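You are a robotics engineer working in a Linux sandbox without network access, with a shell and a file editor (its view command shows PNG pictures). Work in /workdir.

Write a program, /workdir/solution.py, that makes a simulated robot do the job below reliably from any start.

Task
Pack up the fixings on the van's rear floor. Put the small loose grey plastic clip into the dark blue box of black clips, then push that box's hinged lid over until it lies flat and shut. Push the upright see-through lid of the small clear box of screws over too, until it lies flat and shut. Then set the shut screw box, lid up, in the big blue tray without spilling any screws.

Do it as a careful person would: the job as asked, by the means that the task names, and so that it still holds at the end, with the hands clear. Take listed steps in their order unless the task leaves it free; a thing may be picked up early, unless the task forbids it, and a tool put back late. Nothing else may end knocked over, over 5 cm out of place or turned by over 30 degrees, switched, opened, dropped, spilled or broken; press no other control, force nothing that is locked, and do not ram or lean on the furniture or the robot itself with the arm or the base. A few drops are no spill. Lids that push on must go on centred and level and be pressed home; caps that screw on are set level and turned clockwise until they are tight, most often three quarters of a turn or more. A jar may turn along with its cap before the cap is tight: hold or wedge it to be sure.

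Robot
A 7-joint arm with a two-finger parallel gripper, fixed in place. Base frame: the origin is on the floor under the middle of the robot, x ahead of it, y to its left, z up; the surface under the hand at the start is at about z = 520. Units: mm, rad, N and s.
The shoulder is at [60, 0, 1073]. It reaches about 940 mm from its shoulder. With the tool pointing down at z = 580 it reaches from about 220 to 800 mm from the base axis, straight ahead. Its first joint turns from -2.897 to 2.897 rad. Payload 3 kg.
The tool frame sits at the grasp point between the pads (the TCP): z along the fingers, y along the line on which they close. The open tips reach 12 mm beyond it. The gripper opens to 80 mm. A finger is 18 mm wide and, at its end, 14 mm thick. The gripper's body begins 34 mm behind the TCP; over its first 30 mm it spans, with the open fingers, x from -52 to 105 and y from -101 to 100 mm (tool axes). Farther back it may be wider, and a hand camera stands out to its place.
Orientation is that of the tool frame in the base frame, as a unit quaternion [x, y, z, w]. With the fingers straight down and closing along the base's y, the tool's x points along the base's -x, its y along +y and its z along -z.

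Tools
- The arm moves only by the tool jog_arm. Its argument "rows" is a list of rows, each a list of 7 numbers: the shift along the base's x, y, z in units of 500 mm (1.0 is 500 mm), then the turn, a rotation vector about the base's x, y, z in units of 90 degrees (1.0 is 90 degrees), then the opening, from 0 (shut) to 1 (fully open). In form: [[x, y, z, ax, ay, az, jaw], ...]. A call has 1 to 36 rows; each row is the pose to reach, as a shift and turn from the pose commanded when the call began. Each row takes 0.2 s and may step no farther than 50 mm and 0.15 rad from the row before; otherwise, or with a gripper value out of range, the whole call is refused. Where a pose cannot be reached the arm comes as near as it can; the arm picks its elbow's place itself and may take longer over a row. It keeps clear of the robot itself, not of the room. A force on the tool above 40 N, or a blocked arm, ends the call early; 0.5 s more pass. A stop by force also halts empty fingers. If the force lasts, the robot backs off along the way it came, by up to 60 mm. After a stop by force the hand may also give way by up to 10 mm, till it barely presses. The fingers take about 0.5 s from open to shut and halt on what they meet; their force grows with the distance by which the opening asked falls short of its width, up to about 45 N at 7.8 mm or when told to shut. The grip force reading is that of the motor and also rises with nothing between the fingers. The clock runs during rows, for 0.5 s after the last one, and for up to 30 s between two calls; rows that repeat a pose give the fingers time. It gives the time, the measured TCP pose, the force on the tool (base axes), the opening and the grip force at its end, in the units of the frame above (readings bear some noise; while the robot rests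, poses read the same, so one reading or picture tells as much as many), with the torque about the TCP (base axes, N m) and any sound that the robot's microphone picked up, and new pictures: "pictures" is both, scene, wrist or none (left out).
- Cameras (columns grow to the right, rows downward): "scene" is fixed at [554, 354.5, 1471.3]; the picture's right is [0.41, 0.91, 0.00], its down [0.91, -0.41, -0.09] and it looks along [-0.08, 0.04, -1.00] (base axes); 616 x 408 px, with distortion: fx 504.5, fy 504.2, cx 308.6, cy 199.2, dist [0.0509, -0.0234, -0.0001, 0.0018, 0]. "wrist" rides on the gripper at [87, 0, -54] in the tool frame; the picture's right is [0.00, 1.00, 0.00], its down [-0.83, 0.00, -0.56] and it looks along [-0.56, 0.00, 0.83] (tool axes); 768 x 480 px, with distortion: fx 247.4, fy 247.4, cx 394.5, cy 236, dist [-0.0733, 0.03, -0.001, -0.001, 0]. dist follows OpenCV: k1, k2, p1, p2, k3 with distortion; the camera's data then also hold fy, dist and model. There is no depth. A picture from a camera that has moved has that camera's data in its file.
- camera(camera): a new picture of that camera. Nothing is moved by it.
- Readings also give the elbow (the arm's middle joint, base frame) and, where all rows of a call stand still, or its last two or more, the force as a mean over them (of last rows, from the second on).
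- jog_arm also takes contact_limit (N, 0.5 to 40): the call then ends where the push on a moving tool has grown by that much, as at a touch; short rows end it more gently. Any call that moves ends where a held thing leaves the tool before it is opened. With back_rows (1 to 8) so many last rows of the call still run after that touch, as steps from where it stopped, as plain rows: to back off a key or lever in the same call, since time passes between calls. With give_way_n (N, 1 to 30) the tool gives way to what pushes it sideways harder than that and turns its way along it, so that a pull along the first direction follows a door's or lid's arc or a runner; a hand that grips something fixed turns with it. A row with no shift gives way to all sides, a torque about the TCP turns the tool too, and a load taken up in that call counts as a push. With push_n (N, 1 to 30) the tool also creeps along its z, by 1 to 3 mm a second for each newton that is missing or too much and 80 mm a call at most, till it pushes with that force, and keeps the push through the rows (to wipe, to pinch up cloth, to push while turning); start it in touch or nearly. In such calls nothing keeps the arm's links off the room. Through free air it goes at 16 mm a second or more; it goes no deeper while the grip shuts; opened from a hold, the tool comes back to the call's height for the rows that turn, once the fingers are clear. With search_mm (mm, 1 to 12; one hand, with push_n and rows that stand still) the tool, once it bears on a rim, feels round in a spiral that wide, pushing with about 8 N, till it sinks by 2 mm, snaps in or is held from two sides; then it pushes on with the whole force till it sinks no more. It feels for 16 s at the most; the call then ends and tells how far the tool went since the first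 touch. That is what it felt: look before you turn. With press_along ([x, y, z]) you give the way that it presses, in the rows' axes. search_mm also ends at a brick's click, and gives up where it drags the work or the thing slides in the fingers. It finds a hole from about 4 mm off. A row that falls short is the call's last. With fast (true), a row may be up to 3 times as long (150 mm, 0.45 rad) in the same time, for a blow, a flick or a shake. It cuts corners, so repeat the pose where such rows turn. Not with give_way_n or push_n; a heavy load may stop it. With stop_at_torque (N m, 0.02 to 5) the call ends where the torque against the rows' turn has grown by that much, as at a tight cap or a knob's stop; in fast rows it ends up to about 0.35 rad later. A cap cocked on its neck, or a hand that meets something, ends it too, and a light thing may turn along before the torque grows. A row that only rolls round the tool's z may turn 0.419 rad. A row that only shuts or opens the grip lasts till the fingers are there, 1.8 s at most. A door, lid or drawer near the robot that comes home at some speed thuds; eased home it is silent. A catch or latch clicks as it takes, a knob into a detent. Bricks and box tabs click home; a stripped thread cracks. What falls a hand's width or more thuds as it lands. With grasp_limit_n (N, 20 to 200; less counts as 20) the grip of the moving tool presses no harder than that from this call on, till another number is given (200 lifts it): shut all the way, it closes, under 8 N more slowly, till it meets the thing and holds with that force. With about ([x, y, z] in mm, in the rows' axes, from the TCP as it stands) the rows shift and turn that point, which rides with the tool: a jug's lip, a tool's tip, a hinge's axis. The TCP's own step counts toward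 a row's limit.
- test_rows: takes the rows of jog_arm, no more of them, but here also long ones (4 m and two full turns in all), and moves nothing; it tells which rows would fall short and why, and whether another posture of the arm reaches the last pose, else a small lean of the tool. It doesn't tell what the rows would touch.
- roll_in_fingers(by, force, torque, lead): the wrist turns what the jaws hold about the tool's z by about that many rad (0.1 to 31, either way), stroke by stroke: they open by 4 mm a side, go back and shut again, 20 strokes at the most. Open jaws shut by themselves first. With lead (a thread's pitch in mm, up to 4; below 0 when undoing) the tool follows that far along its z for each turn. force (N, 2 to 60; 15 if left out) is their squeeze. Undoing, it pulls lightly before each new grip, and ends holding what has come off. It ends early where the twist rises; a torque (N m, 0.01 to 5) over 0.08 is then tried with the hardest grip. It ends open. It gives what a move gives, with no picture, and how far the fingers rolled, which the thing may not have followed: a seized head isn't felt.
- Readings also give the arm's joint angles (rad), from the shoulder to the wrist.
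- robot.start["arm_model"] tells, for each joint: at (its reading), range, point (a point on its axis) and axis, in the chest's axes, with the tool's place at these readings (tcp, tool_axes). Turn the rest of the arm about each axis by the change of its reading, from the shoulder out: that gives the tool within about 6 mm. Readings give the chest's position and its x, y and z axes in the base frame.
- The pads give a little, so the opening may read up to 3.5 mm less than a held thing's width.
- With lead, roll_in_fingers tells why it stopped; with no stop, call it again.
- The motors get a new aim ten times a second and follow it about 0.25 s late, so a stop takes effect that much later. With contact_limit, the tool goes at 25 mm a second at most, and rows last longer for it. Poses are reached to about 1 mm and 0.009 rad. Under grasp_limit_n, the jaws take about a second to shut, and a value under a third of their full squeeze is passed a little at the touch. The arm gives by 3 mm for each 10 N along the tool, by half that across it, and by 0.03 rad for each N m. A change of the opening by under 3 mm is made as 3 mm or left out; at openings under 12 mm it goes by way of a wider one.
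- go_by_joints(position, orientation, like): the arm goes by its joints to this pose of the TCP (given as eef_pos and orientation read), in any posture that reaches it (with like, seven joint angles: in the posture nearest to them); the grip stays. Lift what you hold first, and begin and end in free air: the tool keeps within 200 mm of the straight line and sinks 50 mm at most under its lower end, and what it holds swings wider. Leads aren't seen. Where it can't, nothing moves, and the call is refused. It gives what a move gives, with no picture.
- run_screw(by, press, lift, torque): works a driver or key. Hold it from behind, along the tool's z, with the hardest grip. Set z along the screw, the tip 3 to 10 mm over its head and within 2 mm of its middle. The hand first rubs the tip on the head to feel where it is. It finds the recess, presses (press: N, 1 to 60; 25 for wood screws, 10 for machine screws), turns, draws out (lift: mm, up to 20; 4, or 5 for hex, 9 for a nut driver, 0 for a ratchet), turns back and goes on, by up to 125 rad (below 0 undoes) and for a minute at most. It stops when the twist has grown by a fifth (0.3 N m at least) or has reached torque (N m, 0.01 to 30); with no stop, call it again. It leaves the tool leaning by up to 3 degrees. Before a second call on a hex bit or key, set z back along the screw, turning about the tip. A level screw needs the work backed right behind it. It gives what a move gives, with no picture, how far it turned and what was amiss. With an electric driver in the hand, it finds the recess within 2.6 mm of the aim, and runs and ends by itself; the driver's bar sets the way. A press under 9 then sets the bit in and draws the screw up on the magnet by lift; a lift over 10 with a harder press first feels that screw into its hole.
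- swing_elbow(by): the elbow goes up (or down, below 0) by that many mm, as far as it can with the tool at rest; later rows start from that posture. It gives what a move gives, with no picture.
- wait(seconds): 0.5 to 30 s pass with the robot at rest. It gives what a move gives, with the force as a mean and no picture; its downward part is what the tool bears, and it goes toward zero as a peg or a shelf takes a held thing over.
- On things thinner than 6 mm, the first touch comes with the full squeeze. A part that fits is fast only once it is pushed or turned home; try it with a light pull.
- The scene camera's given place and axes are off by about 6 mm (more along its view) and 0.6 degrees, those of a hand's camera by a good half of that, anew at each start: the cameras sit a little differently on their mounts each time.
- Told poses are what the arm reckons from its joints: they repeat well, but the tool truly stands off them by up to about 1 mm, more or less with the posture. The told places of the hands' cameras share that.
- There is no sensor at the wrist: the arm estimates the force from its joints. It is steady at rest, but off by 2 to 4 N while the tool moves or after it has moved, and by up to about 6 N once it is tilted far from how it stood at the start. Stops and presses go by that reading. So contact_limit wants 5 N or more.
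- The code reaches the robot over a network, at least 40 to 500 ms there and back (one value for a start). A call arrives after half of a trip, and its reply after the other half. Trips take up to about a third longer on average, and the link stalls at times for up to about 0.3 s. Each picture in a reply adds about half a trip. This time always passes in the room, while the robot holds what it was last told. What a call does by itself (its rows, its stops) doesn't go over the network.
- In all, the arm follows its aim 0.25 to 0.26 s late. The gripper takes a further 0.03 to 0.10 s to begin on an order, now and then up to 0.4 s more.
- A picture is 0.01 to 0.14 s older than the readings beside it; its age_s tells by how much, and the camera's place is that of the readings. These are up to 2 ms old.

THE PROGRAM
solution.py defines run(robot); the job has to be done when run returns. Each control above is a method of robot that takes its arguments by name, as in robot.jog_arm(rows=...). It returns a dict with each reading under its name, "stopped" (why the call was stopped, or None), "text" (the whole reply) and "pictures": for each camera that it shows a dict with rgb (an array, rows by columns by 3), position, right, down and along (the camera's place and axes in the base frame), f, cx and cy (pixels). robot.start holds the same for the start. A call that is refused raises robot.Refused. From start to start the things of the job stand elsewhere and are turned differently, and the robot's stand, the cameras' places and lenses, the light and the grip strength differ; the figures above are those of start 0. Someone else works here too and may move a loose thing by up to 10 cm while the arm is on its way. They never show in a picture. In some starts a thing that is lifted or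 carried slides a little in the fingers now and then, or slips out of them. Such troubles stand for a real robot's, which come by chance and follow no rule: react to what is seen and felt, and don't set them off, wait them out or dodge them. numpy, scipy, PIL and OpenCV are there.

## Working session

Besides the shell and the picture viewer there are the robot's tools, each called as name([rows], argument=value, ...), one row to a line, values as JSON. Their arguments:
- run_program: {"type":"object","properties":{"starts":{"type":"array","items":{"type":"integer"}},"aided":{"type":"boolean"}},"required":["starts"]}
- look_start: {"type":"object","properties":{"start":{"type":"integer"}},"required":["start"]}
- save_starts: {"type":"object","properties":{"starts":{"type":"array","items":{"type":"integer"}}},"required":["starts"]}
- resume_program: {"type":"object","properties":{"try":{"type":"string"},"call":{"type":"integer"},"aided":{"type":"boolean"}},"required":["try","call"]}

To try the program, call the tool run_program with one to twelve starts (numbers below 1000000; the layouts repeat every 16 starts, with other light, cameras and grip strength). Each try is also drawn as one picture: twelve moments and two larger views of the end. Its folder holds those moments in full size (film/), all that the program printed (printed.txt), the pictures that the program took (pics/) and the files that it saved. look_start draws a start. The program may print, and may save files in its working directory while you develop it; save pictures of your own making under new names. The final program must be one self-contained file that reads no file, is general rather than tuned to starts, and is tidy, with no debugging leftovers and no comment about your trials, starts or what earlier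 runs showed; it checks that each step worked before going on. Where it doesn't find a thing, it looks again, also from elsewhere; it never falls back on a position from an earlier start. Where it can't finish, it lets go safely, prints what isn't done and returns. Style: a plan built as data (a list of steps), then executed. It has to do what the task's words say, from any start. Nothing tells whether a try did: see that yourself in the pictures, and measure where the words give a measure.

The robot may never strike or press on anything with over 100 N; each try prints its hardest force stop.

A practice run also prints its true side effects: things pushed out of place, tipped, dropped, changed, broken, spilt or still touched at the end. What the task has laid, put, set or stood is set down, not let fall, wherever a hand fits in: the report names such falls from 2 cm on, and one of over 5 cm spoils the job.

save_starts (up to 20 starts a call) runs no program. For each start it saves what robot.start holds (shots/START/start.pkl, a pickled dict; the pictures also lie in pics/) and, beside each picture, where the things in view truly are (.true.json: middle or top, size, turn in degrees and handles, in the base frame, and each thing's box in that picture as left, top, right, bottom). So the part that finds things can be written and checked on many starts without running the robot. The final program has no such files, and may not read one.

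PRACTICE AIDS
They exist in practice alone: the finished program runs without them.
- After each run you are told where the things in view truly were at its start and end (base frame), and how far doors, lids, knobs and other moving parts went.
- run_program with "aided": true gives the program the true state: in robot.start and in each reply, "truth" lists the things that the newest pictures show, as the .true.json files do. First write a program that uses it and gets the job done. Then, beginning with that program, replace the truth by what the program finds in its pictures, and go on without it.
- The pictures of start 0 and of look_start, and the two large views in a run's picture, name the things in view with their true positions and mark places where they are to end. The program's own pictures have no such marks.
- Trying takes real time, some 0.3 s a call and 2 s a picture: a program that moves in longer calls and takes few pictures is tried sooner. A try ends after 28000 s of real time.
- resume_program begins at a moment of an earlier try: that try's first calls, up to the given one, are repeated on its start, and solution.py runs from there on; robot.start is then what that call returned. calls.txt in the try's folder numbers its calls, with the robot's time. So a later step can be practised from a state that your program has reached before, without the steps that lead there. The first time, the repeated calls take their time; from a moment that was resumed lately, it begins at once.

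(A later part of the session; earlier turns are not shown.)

```bash
cd /workdir; cat dev/p4_sight.py dev/p5_moves.py
```

```text
# ---------------------------------------------------------------- finding the things

LID_SHUT = 8.0    # a lid seen under this angle lies on its box

# How far a guess at a state may be off, for a thing that stands level and for one that may lean.
LEVEL_SPREAD, FREE_SPREAD = [20, 20, 0, 12, 0, 0, 20], [20, 20, 15, 12, 20, 20, 8]


def is_sound(found, share=0.6):
    return found.tried >= 24 and found.fitting >= share * found.tried and -10 < found.state[LID] < 160


def adopt(thing, fits):
    """Give the thing the state of the best sound fit; returns whether there was one."""
    fits = list(filter(is_sound, fits))
    if fits:
        thing.state = max(fits, key=lambda found: 2 * found.fitting - found.tried).state
    return bool(fits)


class Scene:
    """What is known of the things' places, and the looking that keeps it true."""

    def __init__(self, arm):
        self.arm, self.mount = arm, np.zeros(6)
        self.tray, self.clip = make_tray(), make_clip()
        self.clip_box, self.screw_box = self.boxes = make_clip_box(), make_screw_box()
        self.inside_before = None

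    def solids(self, *but):
        """All that stands in the hand's way, but for these things."""
        boxes = [box for box in self.boxes if box not in but and box.state is not None]
        return self.tray.walls(9) + [solid for box in boxes for solid in (box.body(), box.lid())]

    def solids_round_clip(self):
        """No finger may come down in the tray unless the clip lies there."""
        return self.solids() + ([] if self.tray.holds(self.clip.state[:3]) else [self.tray.body()])

    def ground(self, place):
        """The height of what a thing stands on at this place."""
        return FLOOR + TRAY_FLOOR * self.tray.holds(place)

    def look(self, camera='wrist'):
        arm = self.arm
        picture = arm.robot.camera(camera=camera)['pictures'][camera]
        if camera == 'scene':
            return View(picture)
        return View(picture, self.mount, arm.width if arm.is_holding() else arm.opening)

    def look_pose(self, target, yaw, back, z):
        """The pose, drawn in to the arm's reach, in which the camera stands back from target."""
        opening = SHUT if self.arm.is_holding() else WIDE
        q = pose([*(target + (CAMERA_PLACE[0] - back) * heading(yaw))[:2], z], yaw, opening=opening)
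        while -np.inf < self.arm.reach_margin(q) < 6 and np.hypot(*q[:2]) > 400:
            q[:2] *= 0.99
        return q

    def sight_gap(self, target, camera, but=()):
        """How near the line of sight comes to anything."""
        return distance(np.linspace(target, camera, 100), self.solids(*but))

    def views_of(self, target, yaw, back, but=()):
        """Views of target from one side after another: near ones first, then wider ones."""
        sides = (0, 70, -70, 140, -140)
        near = [self.look_pose(target, yaw + side, back, SAFE_Z + 5) for side in sides]
        near.sort(key=lambda q: self.sight_gap(target + 8 * UP, from_tool(CAMERA_PLACE, q), but) < 4)
        wide = [self.look_pose(target, yaw + side, 170, SAFE_Z + 65) for side in (*sides, 180)]
        for q in near + wide:
            if self.arm.reach_margin(q) > 0 and self.arm.can_follow(self.arm.route(q)):
                self.arm.travel(q)
                yield self.look()

    def guess_tray(self):
        """The tray's rough state, from the start pose or from poses turned and drawn back from it."""
        start = self.arm.pose
        for back, turn in ((0, 0), (0, 80), (80, -70), (120, 160)):
            self.arm.travel(pose(start[:3] - back * heading(bearing(start)), start[YAW] + turn))
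            for camera in ('scene', 'wrist'):
                states = guesses(self.tray, self.look(camera), range(0, 180, 10), (0,))
                if states:
                    yield states[0]

    def find_tray(self):
        """Fit the tray from two sides, which also tells how the camera sits on its mount."""
        for state in self.guess_tray():
            views = []
            for side in (150, 0):
                self.arm.travel(self.look_pose(state[:3], bearing(state) + side, 87, FLOOR + 270))
                views.append(self.look())
                for guess in guesses(self.tray, views[-1], range(0, 180, 10), (0,))[:1]:
                    state = fit(self.tray, guess, views[-1:], [30, 30, 0, 8, 0, 0, 0]).state
            found = fit(self.tray, state, views, [30, 30, 0, 5, 0, 0, 0], fit_mount=True)
            if found.fitting > max(200, 0.75 * found.tried):
                self.tray.state, self.mount = found.state, found.mount
                return
        raise Setback('the tray was not found')

    def clear_view(self, thing, view):
        """The view without what could be taken for this thing, or could hide it."""
        if thing is self.clip:
            return view.without(self.solids())
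        if thing is self.clip_box:
            return view.without([self.tray.body()])
        return view.without([] if self.clip_box.state is None else [self.clip_box.body(), self.clip_box.lid()])

    def fit_level(self, thing, guess, view):
        z = FLOOR if thing is self.tray else self.ground(guess[:3])
        return fit(thing, np.r_[guess[:2], z, guess[YAW], 0, 0, guess[LID]], [view], LEVEL_SPREAD)

    def search(self, thing, view, afresh=False):
        """Find a box or the tray in the view, where it was or anywhere else; returns whether it was found."""
        view = self.clear_view(thing, view)
        fits = [] if thing.state is None else [self.fit_level(thing, thing.state, view)]
        if afresh or not fits or not is_sound(fits[0], 0.72):
            yaws = range(0, 360, 15) if thing.state is None else thing.state[YAW] + np.arange(-75, 76, 15)
            lids = thing.lid_angles if afresh or thing.state is None else [thing.state[LID]]
            fits += [self.fit_level(thing, guess, view) for guess in guesses(thing, view, yaws, lids)[:4]]
        return adopt(thing, fits)

    def update(self, view, but=None):
        """Note where the view shows the tray and the boxes, if it shows enough of them."""
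        for thing, least in ((self.clip_box, 0.7), (self.screw_box, 0.7), (self.tray, 0.2)):
            if thing is not but and thing.state is not None and view.share_shown(thing) > least:
                self.search(thing, view)

    def measure_leaning(self, box):
        """Fit the box to views from three sides, free to lean on something; returns whether it was found."""
        views, starts = [], [box.state]
        for side in (0, 50, -50, 180):
            q = self.look_pose(box.state[:3], box.state[YAW] + 90 + side, 140, SAFE_Z)
            if self.arm.reach_margin(q) > 0 and self.arm.can_follow(self.arm.route(q)) and len(views) < 3:
                self.arm.travel(q)
                views.append(self.clear_view(box, self.look()))
                starts += guesses(box, views[-1], range(0, 360, 15), box.lid_angles, FLOOR + 10)[:2]
        if not adopt(box, [fit(box, start, views, FREE_SPREAD) for start in starts] if len(views) > 1 else []):
            return False
        if np.hypot(*box.state[4:6]) < 6:
            box.state[[2, 4, 5]] = self.ground(box.state[:3]), 0, 0
        return True

    def spot_clip(self, view, centre, radius):
        """Find the clip on the floor or in the tray round centre; returns whether it was found."""
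        centre = np.r_[centre[:2], FLOOR + 3]
        found = find_clip(self.clear_view(self.clip, view), centre, radius)
        if not found:
            specks = find_specks(view.without([self.screw_box.body(), self.screw_box.lid()]), centre, min(radius, 150))
            found = next((speck for speck in specks if self.sight_gap(speck[0], view.place) > 0.5), None)
        if found:
            place, ground = found[0], self.ground(found[0])
            self.clip.state = np.r_[view.cast(view.project(place), ground + 3)[:2], ground, found[1], 0, 0, 0]
        return bool(found)

    def look_into_box(self):
        """The view from over the clip box, and how light and colourless each 1 mm cell of its inside is."""
        box = self.clip_box
        for _ in range(3):
            before = box.state.copy()
            self.arm.travel(self.look_pose(box.state[:3], box.state[YAW] + 90, 20, SAFE_Z))
            view = self.look()
            self.update(view)
            if box.moved_from(before) < 5:
                break
        mouth = view.silhouette([box.to_base(corners((-46, 46), (-41, 41), (box.size[2],)))]) & view.usable
        grey = np.where(mouth, view.rgb.min(axis=2) / view.light + 0.015, np.nan)
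        return view, view.from_above([grey], box.to_base(8 * UP), 45, box.state[YAW])[0][0][5:-5]

    def sign_of_clip(self, inside):
        """How much lighter than before the lightest small patch in the clip box has become (as a logarithm)."""
        gain = np.nan_to_num(np.log(inside / maximum_filter(self.inside_before, 3)))
        return gaussian_filter(gain - median_filter(gain, (9, 33)), 2, mode='constant').max()

    def seek_body(self, thing):
        if thing.state is None:
            target, yaw = self.tray.state[:3] + 150 * heading(bearing(self.tray.state)), bearing(self.tray.state)
        else:
            target, yaw = thing.state[:3], self.arm.pose[YAW] if thing is self.tray else thing.state[YAW] + 90
        for number, view in enumerate(self.views_of(target, yaw, 90, but=[thing])):
            found = self.search(thing, view, afresh=True)
            self.update(view, but=thing)
            if thing is self.screw_box and thing.state is not None:
                on_rim = distance(solid_skin(thing.body()), self.tray.walls(5)) < 3
                if on_rim if found else number % 3 == 1:
                    found = self.measure_leaning(thing)
            if found:
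                return True
        return False

    def seek_clip(self):
        known = self.clip.state is not None
        target = self.clip.state[:3] if known else np.mean([box.state[:3] for box in self.boxes], axis=0)
        for view in self.views_of(target, self.arm.pose[YAW], 50):
            self.update(view)
            if self.spot_clip(view, target, 130) or self.spot_clip(view, target, 280):
                return True
        return False

    def locate(self, thing):
        """Look for the thing from above, from as many sides as it takes."""
        if not (self.seek_clip() if thing is self.clip else self.seek_body(thing)):
            raise Setback(f'the {thing.name} was not found')

    def spot(self, thing):
        """Look from where the hand hovers; returns whether the thing shows near its place."""
        view = self.look()
        if thing is self.clip:
            return self.spot_clip(view, thing.state[:3], 110)
        view = self.clear_view(thing, view)
        if thing is self.clip_box:
            return outline_contrast(thing, view) > 0.72
        return adopt(thing, [fit(thing, thing.state, [view], LEVEL_SPREAD)])
# ---------------------------------------------------------------- ways to do each move

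# A way to do a move: what speaks against it, the pose from which it is looked over, and its poses.
Option = namedtuple('Option', 'cost hover path')
RAKE_LIFT, RAKE_TILT = 12.0, 12.0


def tips_of(yaw, lean, ys):
    """The corners of a finger's end, from the TCP, in the base's axes."""
    return corners((-PAD, PAD), ys, (TIP,)) @ tool_axes(yaw, lean).T


def lowest_of(tips):
    """The point with which these corners bear on a level thing."""
    middle = np.average(tips, axis=0, weights=np.exp(tips[:, 2].min() - tips[:, 2]))
    return np.r_[middle[:2], tips[:, 2].min()]


def clip_grasps(scene, missed_yaws):
    """Grips along the clip or across its ring, with the fingertips on the floor, unlike those that missed.

    The clip may lie nearer to one finger, which then draws it in, or nearer to one edge of the pads.
    """
    clip = scene.clip
    offsets = [(0, 0, 22)] + [(0, aside, 14) for aside in (0, 8, -8, 16, -16, 24, -24, 30, -30)]
    offsets += [(ahead, 0, 14) for ahead in (4, -4, 8, -8)]
    for turn, tilt in product(range(0, 360, 6), range(-32, 33, 4)):
        yaw, askew = clip.state[YAW] + turn, abs(turn % 180 - 90)
        lean, across = tilt * heading(yaw), askew > 50
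        edge = np.linspace((-PAD, 0, TIP), (PAD, 0, TIP), 9) @ tool_axes(yaw, lean).T
        lowest = edge[:, 2].min()
        bite = np.average(edge, axis=0, weights=np.maximum(4 + lowest - edge[:, 2], 0))
        middle = pose(clip.to_base([-4 * across, 0, 0]) - [*bite[:2], lowest], yaw, lean)
        extent = heading(askew) @ clip.size
        cost = (1 + 0.004 * (90 - askew) ** 2 if across else 0.004 * askew ** 2) + 0.06 * abs(tilt)
        cost += 0.004 * abs(middle[YAW] - scene.arm.pose[YAW])
        cost += 3 * sum(abs(wrap(2 * (yaw - missed))) < 50 for missed in missed_yaws)
        for ahead, aside, spare in offsets:
            if extent + 4 + 2 * abs(aside) <= WIDE and abs(tilt * ahead) <= 16:
                grip = opened(middle, min(WIDE, extent + spare + 2 * abs(aside)))
                grip[:3] += turned(yaw) @ [ahead, aside, 0]
                shutting = [opened(grip, share * grip[OPENING]) for share in (1, 0.67, 0.33, 0)]
                yield Option(cost + 0.5 * abs(ahead) + 0.3 * abs(aside) - 0.05 * spare, raised(grip, 40), shutting)


def clip_shifts(scene, lengths):
    """The best few shifts along the floor that bring the clip nearer to the robot and away from other things."""
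    place, solids = scene.clip.to_base(3 * UP), scene.solids()

    def lack(shift):
        room = distance(place + shift + np.outer(range(0, 130, 10), UP), solids)
        beyond = np.hypot(*(place + shift - scene.arm.shoulder)[:2]) - UPRIGHT_REACH
        return max(0, 40 - room) + max(0, beyond) + 0.1 * np.linalg.norm(shift)

    least, best = min(8, distance(place[None], solids) - 1), []
    for length in lengths:
        shifts = [length * heading(way) for way in range(0, 360, 20)]
        free = [shift for shift in shifts if distance(np.linspace(place, place + shift, 12), solids) > least]
        best += [(lack(shift), shift) for shift in sorted(free, key=lack)[:3]]
    return best


def clip_drags(scene):
    """Ways for a fingertip's end to bear on the clip's ring or block and draw it to where it can be gripped."""
    arm, solids, shifts = scene.arm, scene.solids_round_clip(), clip_shifts(scene, (20, 35, 50))
    fingers = [(SHUT, np.array([-11, 0, 11]), roll) for roll in (0, 10, -10, 20, -20)]
    fingers += [(WIDE, side * (WIDE / 2 + np.array([7, 13])), 0) for side in (1, -1)]
    for yaw, tilt, (opening, ys, roll) in product(range(0, 360, 15), range(-42, 43, 7), fingers):
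        lean = tilt * heading(yaw) + roll * heading(yaw + 90)
        end = corners((-PAD, 0, PAD), ys, (TIP,)) @ tool_axes(yaw, lean).T
        for touching, x in product(end[end[:, 2] < end[:, 2].min() + 5], (-6, 9)):
            down = pose(scene.clip.to_base([x, 0, 6]) - touching, yaw, lean, opening)
            if arm.reach_margin(down) > 1.5 and clearance([down], solids) > 2.5:
                cost = 0.3 * np.linalg.norm(touching - lowest_of(end)) + 0.08 * (abs(tilt) + abs(roll))
                cost += 0.004 * abs(down[YAW] - arm.pose[YAW])
                for lack, shift in shifts:
                    yield Option(cost + 0.3 * lack, raised(down, 40), [down, down + np.r_[shift, np.zeros(4)]])


def moved_with(grip, box, axes, origin):
    """The pose of a hand that has this grip on the box, once the box has these axes and this origin."""
    axes_now, origin_now = box.frame()
    turn = axes @ axes_now.T
    return pose(origin + turn @ (grip[:3] - origin_now), *yaw_and_lean(turn @ turned(grip[YAW], grip[4:6])),
                grip[OPENING])


def wall_grips(scene):
    """Grips near the front end of a side wall of the clip box, with the fingertips over the black clips."""
    box = scene.clip_box
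    back, solids = box.state[YAW] + 90, scene.solids(box) + [box.lid(), *box.walls(3)[2:]]
    for side, flip, tilt in product((-1, 1), (0, 180), (0, 14, 28, 35, 42)):
        grip = pose(box.to_base([side * 48.5, tilt / 7 - 29, 41]), back + flip, tilt * heading(back), 16)
        if scene.arm.reach_margin(grip) > 1.5 and clearance([at_height(grip, SAFE_Z), grip], solids) > 2.5:
            yield Option(0.05 * tilt, raised(grip, 35), [grip])


def clip_rakes(scene):
    """Ways to hold the clip box by a wall over the clip, tip it, and draw the clip in under its far bottom edge."""
    box, shifts = scene.clip_box, clip_shifts(scene, (50, 75, 100))
    for hold, turn, x, past in product(wall_grips(scene), range(-45, 46, 15), range(-36, 37, 18), (32, 22, 12)):
        grip, yaw = hold.path[0], box.state[YAW] + turn
        back, edge = heading(yaw + 90), [x, 43.5, 0]
        over, down = (moved_with(grip, box, axes, scene.clip.to_base(height * UP) + past * back - axes @ edge)
                      for axes, height in ((turned(yaw), RAKE_LIFT), (turned(yaw, -RAKE_TILT * back[:2]), 1.5)))
        for lack, shift in shifts if scene.arm.reach_margin(down) > 1.5 else ():
            askew, draw = abs(wrap(bearing(shift) - bearing(-back))), np.r_[shift, np.zeros(4)]
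            if askew < 35:
                cost = hold.cost + 0.3 * lack + 0.05 * (askew + abs(x) + abs(turn)) - 0.3 * past
                yield Option(cost, hold.hover, [grip, over, down, down + draw, over + draw])


def clip_releases(scene):
    """Poses between the clip box's walls, with the fingertips just over the black clips."""
    box = scene.clip_box
    outward = heading(bearing(box.state))
    for turn, tilt, x, y in product(range(0, 360, 30), (0, 8, 16, 24), (0, 12, -12), (-12, 0, 12)):
        yaw, lean = box.state[YAW] + turn, tilt * outward
        tips = tips_of(yaw, lean, (-20, 20))
        place = box.to_base([x, y, 29]) - [*tips.mean(axis=0)[:2], tips[:, 2].min()]
        low = pose(place, yaw, lean, scene.arm.width + 12)
        cost = 0.1 * (tilt + abs(x)) + 0.03 * abs(y + 12) + 0.02 * abs(wrap(turn - 90))
        yield Option(cost + 0.01 * abs(low[YAW] - scene.arm.pose[YAW]), raised(low, 30), [low])


def lid_sweeps(scene, box):
    """Ways for a fingertip to come down behind the lid and follow its arc till it is nearly shut."""
    outward = heading(bearing(box.state))
    angles = np.linspace(box.state[LID], 10, int(abs(box.state[LID] - 10) / 10) + 2)
    for flip, askew, tilt, x in product((0, 180), (0, 20, -20, 40, -40), range(0, 31, 6), (0, 15, -15, 30, -30)):
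        yaw, lean = box.state[YAW] + flip + askew, tilt * outward
        rear = 1 if flip == 0 else -1
        for opening, ys in ((WIDE, rear * (WIDE / 2 + np.array([0, FINGER]))), (SHUT, (-FINGER, FINGER))):
            tips, path = tips_of(yaw, lean, ys), []
            for angle, gap in [(angles[0], 18)] + [(angle, 1.5) for angle in angles]:
                axes, hinge = box.frame(on_lid=True, state=np.r_[box.state[:LID], angle])
                own = tips @ axes
                touching = np.average(own, axis=0, weights=np.exp((own[:, 2].min() - own[:, 2]) / 3))
                spot = np.array([x, 16 - box.lid_length, gap]) - [*touching[:2], own[:, 2].min()]
                path.append(pose(hinge + axes @ spot, yaw, lean, opening))
            cost = 0.08 * (abs(askew) + tilt) + 0.06 * abs(x) + 2 * (opening == SHUT)
            yield Option(cost + 0.004 * abs(path[0][YAW] - scene.arm.pose[YAW]), raised(path[0], 35), path)


def lid_presses(scene, box):
    """Poses of the shut fingers on the shut lid, near its free edge."""
    outward = heading(bearing(box.state))
    for turn, tilt, x in product(range(0, 360, 30), range(0, 31, 6), (0, 10, -10, 20, -20, 30, -30)):
        yaw, lean = box.state[YAW] + turn, tilt * outward
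        spot = box.to_base(box.hinge + [x, 11 - box.lid_length, 2.0])
        down = pose(spot - lowest_of(tips_of(yaw, lean, (-FINGER, FINGER))), yaw, lean, SHUT)
        cost = 0.08 * tilt + 0.1 * abs(x) + 0.02 * abs(down[YAW] - scene.arm.pose[YAW])
        yield Option(cost, raised(down, 40), [down])


def box_grasps(scene):
    """Grips across the screw box's width, near its middle and low enough for the pads to miss the lid."""
    box = scene.screw_box
    axes, ground = box.frame()[0], scene.ground(box.state[:3])
    for flip, tilt, x, z in product((0, 180), range(-55, 56, 5), range(-42, 43, 6), (18, 21, 24, 27)):
        yaw, lean = yaw_and_lean(axes @ turned(flip, (tilt, 0)))
        grip = pose(box.to_base([x, 0, z]), yaw, lean)
        if np.hypot(*lean) < 40 and grip[2] + tips_of(yaw, lean, (-54, 54))[:, 2].min() > ground + 2:
            near, hover = (grip + np.r_[height * axes[:, 2], np.zeros(4)] for height in (32, 45))
            cost = 0.05 * abs(tilt) + 0.15 * abs(x) + 0.9 * z + 0.004 * abs(grip[YAW] - scene.arm.pose[YAW])
            yield Option(cost, hover, [near, grip])


def box_set_downs(scene):
    """Poses in which the screw box, held as it is now, stands level on the tray's floor."""
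    box, tray, grip = scene.screw_box, scene.tray, opened(scene.arm.pose, WIDE)
    for turn, x, y in product((0, 20, -20, 45, -45), (0, 30, -30), (0, 15, -15)):
        down = moved_with(grip, box, turned(box.state[YAW] + turn), tray.to_base([x, y, TRAY_FLOOR]))
        yield Option(0.04 * abs(turn) + 0.03 * (abs(x) + abs(y)), raised(down, tray.size[2] + 9), [down])


def choose(arm, options, gap_of, first_leg):
    """The option that is in reach and best for its cost and its clearance, which gap_of measures."""
    queue = [(option.cost, number, False, option) for number, option in enumerate(options)]
    heapq.heapify(queue)
    while queue:
        cost, number, weighed, option = heapq.heappop(queue)
        if weighed:
            if arm.can_follow(first_leg(option.hover) + option.path):
                return option
            continue
        margin = min(arm.reach_margin(q) for q in (*option.path, option.hover))
        gap = gap_of(option) if margin > 1.5 else 0
        if gap > 2.5:
            heapq.heappush(queue, (cost + 0.8 * max(0, 9 - gap) + 0.5 * max(0, 5 - margin), number, True, option))
    return None
```

```bash
cd /workdir; ls runs/033_start118; sed -n 84,100p runs/033_start118/calls.txt | cut -c1-400; cat dev/dbg.py; cat build.sh dev/build.sh 2>/dev/null
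```

```text
calls.txt
film
film.png
pics
printed.txt
solution.py
84 154.7 s test_rows
85 159.2 s jog_arm
86 159.5 s camera
87 163.1 s jog_arm
88 165.1 s jog_arm
89 165.5 s test_rows
90 165.9 s test_rows
91 170.2 s jog_arm
92 171.6 s jog_arm
93 172.7 s jog_arm
94 173.1 s test_rows
95 177.5 s jog_arm
96 179.0 s jog_arm
97 180.8 s jog_arm
98 183.8 s jog_arm
99 184.2 s test_rows
100 186.5 s jog_arm


# ---- development wrapper
import time as _time
_run = run
def run(robot):
    np.set_printoptions(precision=1, suppress=True, linewidth=200)
    log = open('log.txt', 'w'); T = {}
    def say(*a):
        print(*a, file=log); log.flush()
    globals()['say'] = say
    def truth(r):
        for t in r.get('truth', []) or []:
            n = t['name']
            if n in ('curtain clip', 'clip box', 'screw box') or ('tray' in n and 'centre' in t):
                new = (t['centre'], t['yaw'], t['tilt'])
            elif n.endswith('lid'): new = t['now']
            else: continue
            if n not in T or (abs(T[n] - new) > .5 if n.endswith('lid') else np.linalg.norm(np.subtract(T[n][0], new[0])) > 1.5 or abs(T[n][2] - new[2]) > 1):
                say('      TRUTH', n, new)
                T[n] = new
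    truth(robot.start)
    class R:
        start = robot.start; Refused = robot.Refused; n = 0
        def __getattr__(s, name):
            def call(**kw):
                r = getattr(robot, name)(**kw); R.n += 1
                if name == 'jog_arm':
                    say(f"  {R.n} t{r['clock']:.0f} jog{len(kw['rows'])}", {k[:7]: v for k, v in kw.items() if k != 'rows'} or '', np.array(r['eef_pos']), 'F', np.array(r['ft_force']), 'w', r['grip_width'], (r['stopped'] or '').replace('the force on the tool changed by as much as was asked','TOUCH').split('; the commanded')[0][:150], r.get('heard') or '')
                elif name == 'test_rows':
                    if 'every row is in reach' not in r['text']: say(f'  {R.n} test', r['text'][:200])
                else: say(f'  {R.n} {name}', kw)
                truth(r)
                return r
            return call
    def wrapm(cls, name, show):
        f = getattr(cls, name)
        def g(*a, **k):
            t0 = _time.process_time(); r = f(*a, **k); say('   ', name, show(a, r), f'({_time.process_time() - t0:.1f}s)'); return r
        setattr(cls, name, g)
    wrapm(Scene, 'search', lambda a, r: (a[1].name, r, a[1].state))
    wrapm(Scene, 'spot', lambda a, r: (a[1].name, r, a[1].state))
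    wrapm(Scene, 'measure_leaning', lambda a, r: (a[1].name, r, a[1].state))
    wrapm(Scene, 'spot_clip', lambda a, r: (r, a[0].clip.state))
    wrapm(Scene, 'sign_of_clip', lambda a, r: round(float(r), 2))
    _fs = find_specks
    def fs(*a):
        r = _fs(*a); say('    speck', r); return r
    globals()['find_specks'] = fs
    wrapm(Scene, 'find_tray', lambda a, r: (a[0].tray.state, a[0].mount))
    G = globals(); _choose = G['choose']; _print = print
    def choose2(arm, options, gap_of, leg):
        t0 = _time.process_time(); o = _choose(arm, options, gap_of, leg)
        say('    choose', getattr(options, '__name__', ''), None if o is None else (round(o.cost, 1), o.path[0], round(gap_of(o), 1), round(min(arm.reach_margin(q) for q in o.path), 1)), f'({_time.process_time() - t0:.1f}s)')
        return o
    G['choose'] = choose2
    def print2(*a, **k):
        if 'file' in k: return _print(*a, **k)
        say('##', *a)
        if not str(a[0]).startswith('Done'): _print(*a)
    G['print'] = print2
    _run(R())
#!/bin/bash
cd /workdir/dev
if [ "$1" = final ]; then cat p[0-9]_*.py > ../solution.py; else cat p[0-9]_*.py dbg.py $2 > ../solution.py; fi
python -m pyflakes ../solution.py 2>/dev/null || python -m py_compile ../solution.py
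```

```bash
cd /workdir; cat > solution.py <<'EOF'
def run(robot):
    s = robot.start
    print(s['eef_pos'], s['orientation'], s['grip_width'], s['ft_force'], s.get('stopped'), s.get('heard'))
    for cam in ('wrist', 'scene'):
        r = robot.camera(camera=cam)
        for t in r.get('truth', []):
            print(cam, {k: v for k, v in t.items() if k in ('name', 'centre', 'yaw', 'tilt', 'now')})
EOF
```

```text
(no output)
```

resume_program(try="033_start118", call=91, aided=true)

```text
start 118: the program ran to its end; ended at 172 s after 2 calls; force stops 1, the hardest at 40 N; side effects: flange tray was pushed out of place; screw box is still touched; screw box lid is still touched; picture: runs/034_start118/film.png
truly, at the start (base frame, mm): curtain clip middle [653.0, 441.0, 523.0], turned -45.0 degrees; clip box middle [700.0, 318.0, 543.0], turned -45.0 degrees; clip box lid middle [745.0, 363.0, 612.0], turned to 110.0 degrees (shut 0.0, open 110.0); screw box lid middle [573.0, 589.0, 585.0], turned to 90.0 degrees (shut 0.0, open 150.0); screw box middle [581.0, 555.0, 535.0], turned 12.0 degrees; bonded parts tray top [438.0, 424.0, 523.0], turned -45.0 degrees; bonded parts tray middle [438.0, 424.0, 535.0], turned -45.0 degrees; screw middle [549.0, 528.0, 545.0], turned -164.0 degrees; screw middle [546.0, 541.0, 545.0], turned -174.0 degrees; screw middle [543.0, 554.0, 545.0], turned -174.0 degrees; screw middle [541.0, 567.0, 545.0], turned 8.0 degrees; screw middle [540.0, 561.0, 539.0], turned -78.0 degrees; screw middle [573.0, 533.0, 545.0], turned -163.0 degrees; screw middle [567.0, 538.0, 539.0], turned -81.0 degrees; screw middle [570.0, 546.0, 545.0], turned 7.0 degrees; screw middle [567.0, 559.0, 545.0],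 turned 12.0 degrees
truly, at the end (base frame, mm): clip box lid middle [699.0, 317.0, 568.0], turned to -0.0 degrees (shut 0.0, open 110.0); screw box lid middle [444.0, 427.0, 585.0], turned to 3.1 degrees (shut 0.0, open 150.0); screw box middle [444.0, 426.0, 566.0], turned 11.0 degrees; bonded parts tray top [373.0, 371.0, 523.0], turned -48.0 degrees; screw middle [424.0, 411.0, 571.0], turned 153.0 degrees; screw middle [412.0, 440.0, 576.0], turned 8.0 degrees; screw middle [415.0, 436.0, 570.0], turned -79.0 degrees; screw middle [422.0, 437.0, 569.0], turned 101.0 degrees; screw middle [440.0, 417.0, 577.0], turned 12.0 degrees; screw middle [437.0, 415.0, 571.0], turned -89.0 degrees; screw middle [420.0, 405.0, 566.0], turned 2.0 degrees; screw middle [434.0, 437.0, 570.0], turned -81.0 degrees; screw middle [435.0, 442.0, 575.0], turned 9.0 degrees; screw middle [414.0, 409.0, 560.0], turned -88.0 degrees; screw middle [443.0, 413.0, 571.0], turned 91.0 degrees; screw middle [408.0, 440.0, 565.0], turned -168.0 degrees
truly, parts that move: clip box lid turns from 0 (shut) to 110 (open) degrees: 110 at the start, -0 to 110 on the way, -0 at the end; screw box lid turns from 0 (shut) to 150 (open) degrees: 90 at the start, -0 to 90 on the way, 3.1 at the end
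lt': 164}
wrist {'name': 'clip box', 'centre': [700.0, 318.0, 543.0], 'yaw': -45.0, 'tilt': 0}
wrist {'name': 'clip box lid', 'centre': [699.0, 317.0, 568.0], 'now': -0.0}
wrist {'name': 'screw box lid', 'centre': [445.0, 427.0, 585.0], 'now': 3.1}
wrist {'name': 'screw box', 'centre': [444.0, 426.0, 566.0], 'yaw': 11.0, 'tilt': 4}
wrist {'name': 'bonded parts tray', 'yaw': -48.0}
wrist {'name': 'screw', 'centre': [415.0, 429.0, 577.0], 'yaw': -172.0, 'tilt': 4}
wrist {'name': 'screw', 'centre': [424.0, 411.0, 571.0], 'yaw': 153.0, 'tilt': 33}
wrist {'name': 'screw', 'centre': [413.0, 440.0, 576.0], 'yaw': 8.0, 'tilt': 3}
wrist {'name': 'screw', 'centre': [415.0, 436.0, 571.0], 'yaw': -79.0, 'tilt': 4}
wrist {'name': 'screw', 'centre': [437.0, 431.0, 576.0], 'yaw': 8.0, 'tilt': 4}
wrist {'name': 'screw', 'centre': [427.0, 422.0, 565.0], 'yaw': -179.0, 'tilt': 4}
wrist {'name': 'screw', 'centre': [422.0, 437.0, 569.0], 'yaw': 101.0, 'tilt': 51}
wrist {'name': 'screw', 'centre': [440.0, 417.0, 577.0], 'yaw': 12.0, 'tilt': 4}
wrist {'name': 'screw', 'centre': [437.0, 415.0, 571.0], 'yaw': -89.0, 'tilt': 4}
wrist {'name': 'screw', 'centre': [420.0, 405.0, 566.0], 'yaw': 2.0, 'tilt': 4}
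scene {'name': 'clip box lid', 'centre': [699.0, 317.0, 568.0], 'now': -0.0}
scene {'name': 'screw box lid', 'centre': [444.0, 427.0, 585.0], 'now': 3.1}
scene {'name': 'screw box', 'centre': [444.0, 426.0, 566.0], 'yaw': 11.0, 'tilt': 4}
scene {'name': 'screw', 'centre': [424.0, 411.0, 571.0], 'yaw': 153.0, 'tilt': 33}
scene {'name': 'screw', 'centre': [412.0, 440.0, 576.0], 'yaw': 8.0, 'tilt': 3}
scene {'name': 'screw', 'centre': [415.0, 436.0, 571.0], 'yaw': -79.0, 'tilt': 4}
scene {'name': 'screw', 'centre': [422.0, 437.0, 569.0], 'yaw': 101.0, 'tilt': 51}
scene {'name': 'screw', 'centre': [440.0, 417.0, 577.0], 'yaw': 12.0, 'tilt': 4}
scene {'name': 'screw', 'centre': [437.0, 415.0, 571.0], 'yaw': -89.0, 'tilt': 4}
scene {'name': 'screw', 'centre': [420.0, 405.0, 566.0], 'yaw': 2.0, 'tilt': 4}
scene {'name': 'screw', 'centre': [434.0, 437.0, 570.0], 'yaw': -81.0, 'tilt': 4}
scene {'name': 'screw', 'centre': [435.0, 442.0, 575.0], 'yaw': 9.0, 'tilt': 4}
scene {'name': 'screw', 'centre': [414.0, 409.0, 560.0], 'yaw': -88.0, 'tilt': 4}
scene {'name': 'screw', 'centre': [443.0, 413.0, 571.0], 'yaw': 91.0, 'tilt': 4}
scene {'name': 'screw', 'centre': [408.0, 440.0, 565.0], 'yaw': -168.0, 'tilt': 4}
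scene {'name': 'screw', 'centre': [440.0, 415.0, 565.0], 'yaw': 13.0, 'tilt': 4}
```

```bash
cd /workdir; ls runs/034_start118/pics; cat runs/034_start118/printed.txt | head -2 | cut -c1-300; ls runs/033_start118/pics | tail -30
```

```text
118_wrist.json
118_wrist.png
119_scene.json
119_scene.png
[419.6, 421.8, 587.6] [0.986, 0.099, 0.133, -0.02] 65.9 [1.0, 1.1, 9.8] None None
wrist {'name': 'curtain clip', 'centre': [698.0, 318.0, 528.0], 'yaw': -139.0, 'tilt': 164}
078_wrist.json
078_wrist.png
087_wrist.json
087_wrist.png
099_wrist.json
099_wrist.png
103_wrist.json
103_wrist.png
106_wrist.json
106_wrist.png
110_wrist.json
110_wrist.png
127_wrist.json
127_wrist.png
131_wrist.json
131_wrist.png
134_wrist.json
134_wrist.png
137_wrist.json
137_wrist.png
149_wrist.json
149_wrist.png
153_wrist.json
153_wrist.png
168_wrist.json
168_wrist.png
171_wrist.json
171_wrist.png
188_wrist.json
188_wrist.png
```

View /workdir/runs/034_start118/pics/118_wrist.png

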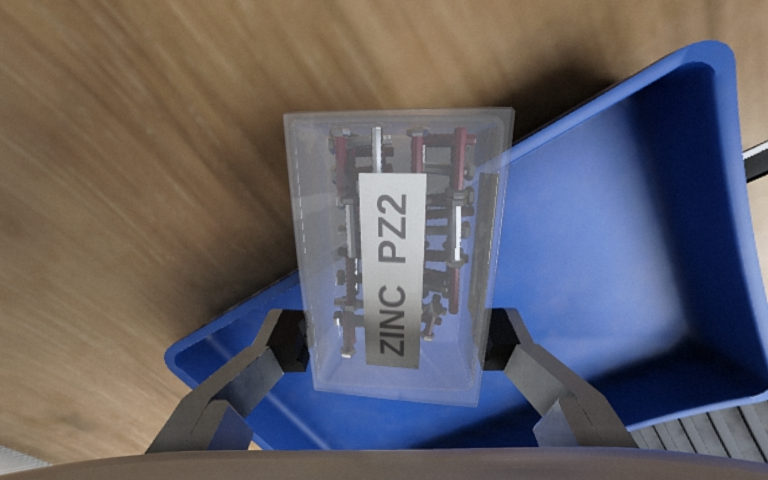

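View /workdir/runs/033_start118/pics/110_wrist.png

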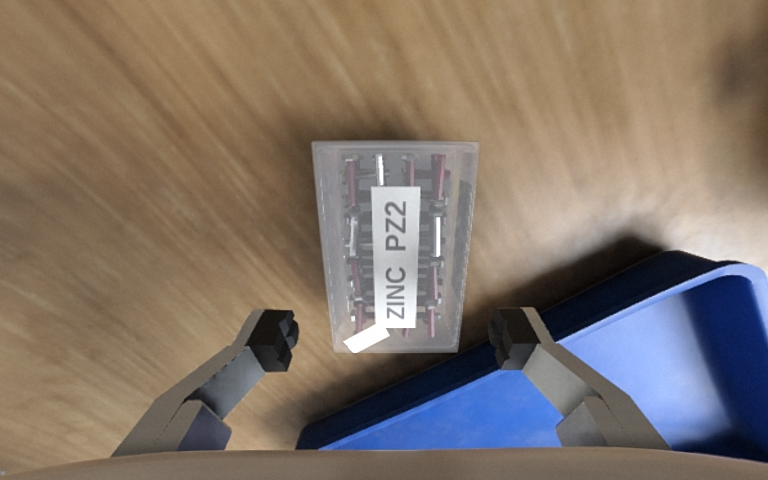

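```bash
cd /workdir; cat > solution.py <<'EOF'
import numpy as np
def run(robot):
    s = robot.start
    def show(r, tag):
        t = {t['name']: t for t in r.get('truth', [])}
        b = t.get('screw box', {}); tr = t.get('bonded parts tray', {}); l = t.get('screw box lid', {})
        print(tag, r.get('clock'), r.get('eef_pos'), r.get('grip_width'), r.get('ft_force'), r.get('torque'), 'box', b.get('centre'), b.get('tilt'), l.get('now'), 'tray', tr.get('top') or tr.get('centre'), tr.get('yaw'), r.get('stopped'))
    r = robot.camera(camera='wrist'); show(r, 'start'); print(s['eef_pos'], s['orientation'], s['grip_width'])
    p = np.array(s['eef_pos']); goal = np.array([419.6, 421.8, 587.6])
    def leg(d):
        n = int(np.ceil(np.linalg.norm(d) / 15))
        r = robot.jog_arm(rows=[[*(np.array(d) * (i + 1) / n / 500), 0, 0, 0, 0] for i in range(n)], pictures='wrist'); show(r, 'leg')
    leg([0, 0, goal[2] - p[2]])
    d = goal - p; d[2] = 0
    for i in range(7): leg(d / 7)
EOF
```

```text
(no output)
```

resume_program(try="033_start118", call=88, aided=true)

```text
start 118: the program ran to its end; ended at 179 s after 9 calls; force stops 1, the hardest at 40 N; side effects: screw box was let fall 4 cm into its place; picture: runs/035_start118/film.png
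truly, at the start (base frame, mm): curtain clip middle [653.0, 441.0, 523.0], turned -45.0 degrees; clip box middle [700.0, 318.0, 543.0], turned -45.0 degrees; clip box lid middle [745.0, 363.0, 612.0], turned to 110.0 degrees (shut 0.0, open 110.0); screw box lid middle [573.0, 589.0, 585.0], turned to 90.0 degrees (shut 0.0, open 150.0); screw box middle [581.0, 555.0, 535.0], turned 12.0 degrees; bonded parts tray top [438.0, 424.0, 523.0], turned -45.0 degrees; bonded parts tray middle [438.0, 424.0, 535.0], turned -45.0 degrees; screw middle [549.0, 528.0, 545.0], turned -164.0 degrees; screw middle [546.0, 541.0, 545.0], turned -174.0 degrees; screw middle [543.0, 554.0, 545.0], turned -174.0 degrees; screw middle [541.0, 567.0, 545.0], turned 8.0 degrees; screw middle [540.0, 561.0, 539.0], turned -78.0 degrees; screw middle [573.0, 533.0, 545.0], turned -163.0 degrees; screw middle [567.0, 538.0, 539.0], turned -81.0 degrees; screw middle [570.0, 546.0, 545.0], turned 7.0 degrees; screw middle [567.0, 559.0, 545.0], turned 12.0 degrees
truly, at the end (base frame, mm): clip box lid middle [699.0, 317.0, 568.0], turned to -0.0 degrees (shut 0.0, open 110.0); screw box lid middle [572.0, 552.0, 558.0], turned to 10.6 degrees (shut 0.0, open 150.0); screw box middle [572.0, 551.0, 535.0], turned 12.0 degrees; bonded parts tray top [438.0, 424.0, 523.0], turned -45.0 degrees; bonded parts tray middle [438.0, 424.0, 535.0], turned -45.0 degrees; screw middle [542.0, 529.0, 545.0], turned -169.0 degrees; screw middle [537.0, 535.0, 545.0], turned -161.0 degrees; screw middle [536.0, 530.0, 527.0], turned -84.0 degrees; screw middle [541.0, 528.0, 533.0], turned 6.0 degrees; screw middle [541.0, 533.0, 539.0], turned -81.0 degrees; screw middle [539.0, 539.0, 533.0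], turned -170.0 degrees; screw middle [546.0, 530.0, 527.0], turned -84.0 degrees; screw middle [534.0, 550.0, 544.0], turned -166.0 degrees; screw middle [549.0, 535.0, 539.0], turned 108.0 degrees; screw middle [537.0, 553.0, 533.0], turned 6.0 degrees; screw middle [531.0, 564.0, 545.0], turned 12.0 degrees
truly, parts that move: clip box lid turns from 0 (shut) to 110 (open) degrees: 110 at the start, -0 to 110 on the way, -0 at the end; screw box lid turns from 0 (shut) to 150 (open) degrees: 90 at the start, -0 to 90 on the way, 10.6 at the end
start None None None None None box [581.0, 556.0, 535.0] 0 -0.0 tray [438.0, 424.0, 523.0] -45.0 None
[562.6, 551.6, 538.8] [0.986, 0.1, 0.132, -0.012] 65.9
leg 168.0 [562.2, 551.3, 587.4] 0.0 [-0.1, 0.8, 0.0] [-0.08, -0.04, -0.01] box [572.0, 551.0, 535.0] 0 10.6 tray [438.0, 424.0, 523.0] -45.0 stopped in row 4: the held thing left the tool; the commanded pose is now the measured one
leg 169.4 [542.4, 532.2, 587.1] 0.0 [0.1, 1.5, 0.5] [-0.39, 0.03, 0.12] box [572.0, 551.0, 535.0] 0 10.6 tray [438.0, 424.0, 523.0] -45.0 None
leg 170.9 [521.4, 514.2, 587.5] 0.0 [-1.2, -0.3, 1.6] [-0.03, -0.04, 0.16] box [572.0, 551.0, 535.0] 0 10.6 tray [438.0, 424.0, 523.0] -45.0 None
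leg 172.3 [500.5, 495.6, 587.1] 0.0 [-0.3, 1.2, -1.0] [-0.16, 0.06, -0.11] box [572.0, 551.0, 535.0] 0 10.6 tray [438.0, 424.0, 523.0] -45.0 None
leg 173.8 [480.5, 477.8, 587.8] 0.0 [0.2, 0.4, 0.5] [-0.03, -0.01, 0.04] box [572.0, 551.0, 535.0] 0 10.6 tray [438.0, 424.0, 535.0] -45.0 None
leg 175.2 [460.1, 459.0, 587.5] 0.0 [0.6, 0.4, -0.3] [-0.04, 0.04, -0.05] box [572.0, 551.0, 535.0] 0 10.6 tray [438.0, 424.0, 535.0] -45.0 None
leg 176.7 [439.8, 440.2, 587.8] 0.0 [1.4, 1.3, 0.3] [0.05, 0.03, -0.11] box [572.0, 551.0, 535.0] 0 10.6 tray [438.0, 424.0, 535.0] -45.0 None
leg 178.2 [419.3, 421.0, 587.5] 0.0 [0.8, 1.1, 0.3] [-0.19, 0.22, -0.04] box [572.0, 551.0, 535.0] 0 10.6 tray [438.0, 424.0, 535.0] -45.0 None
```

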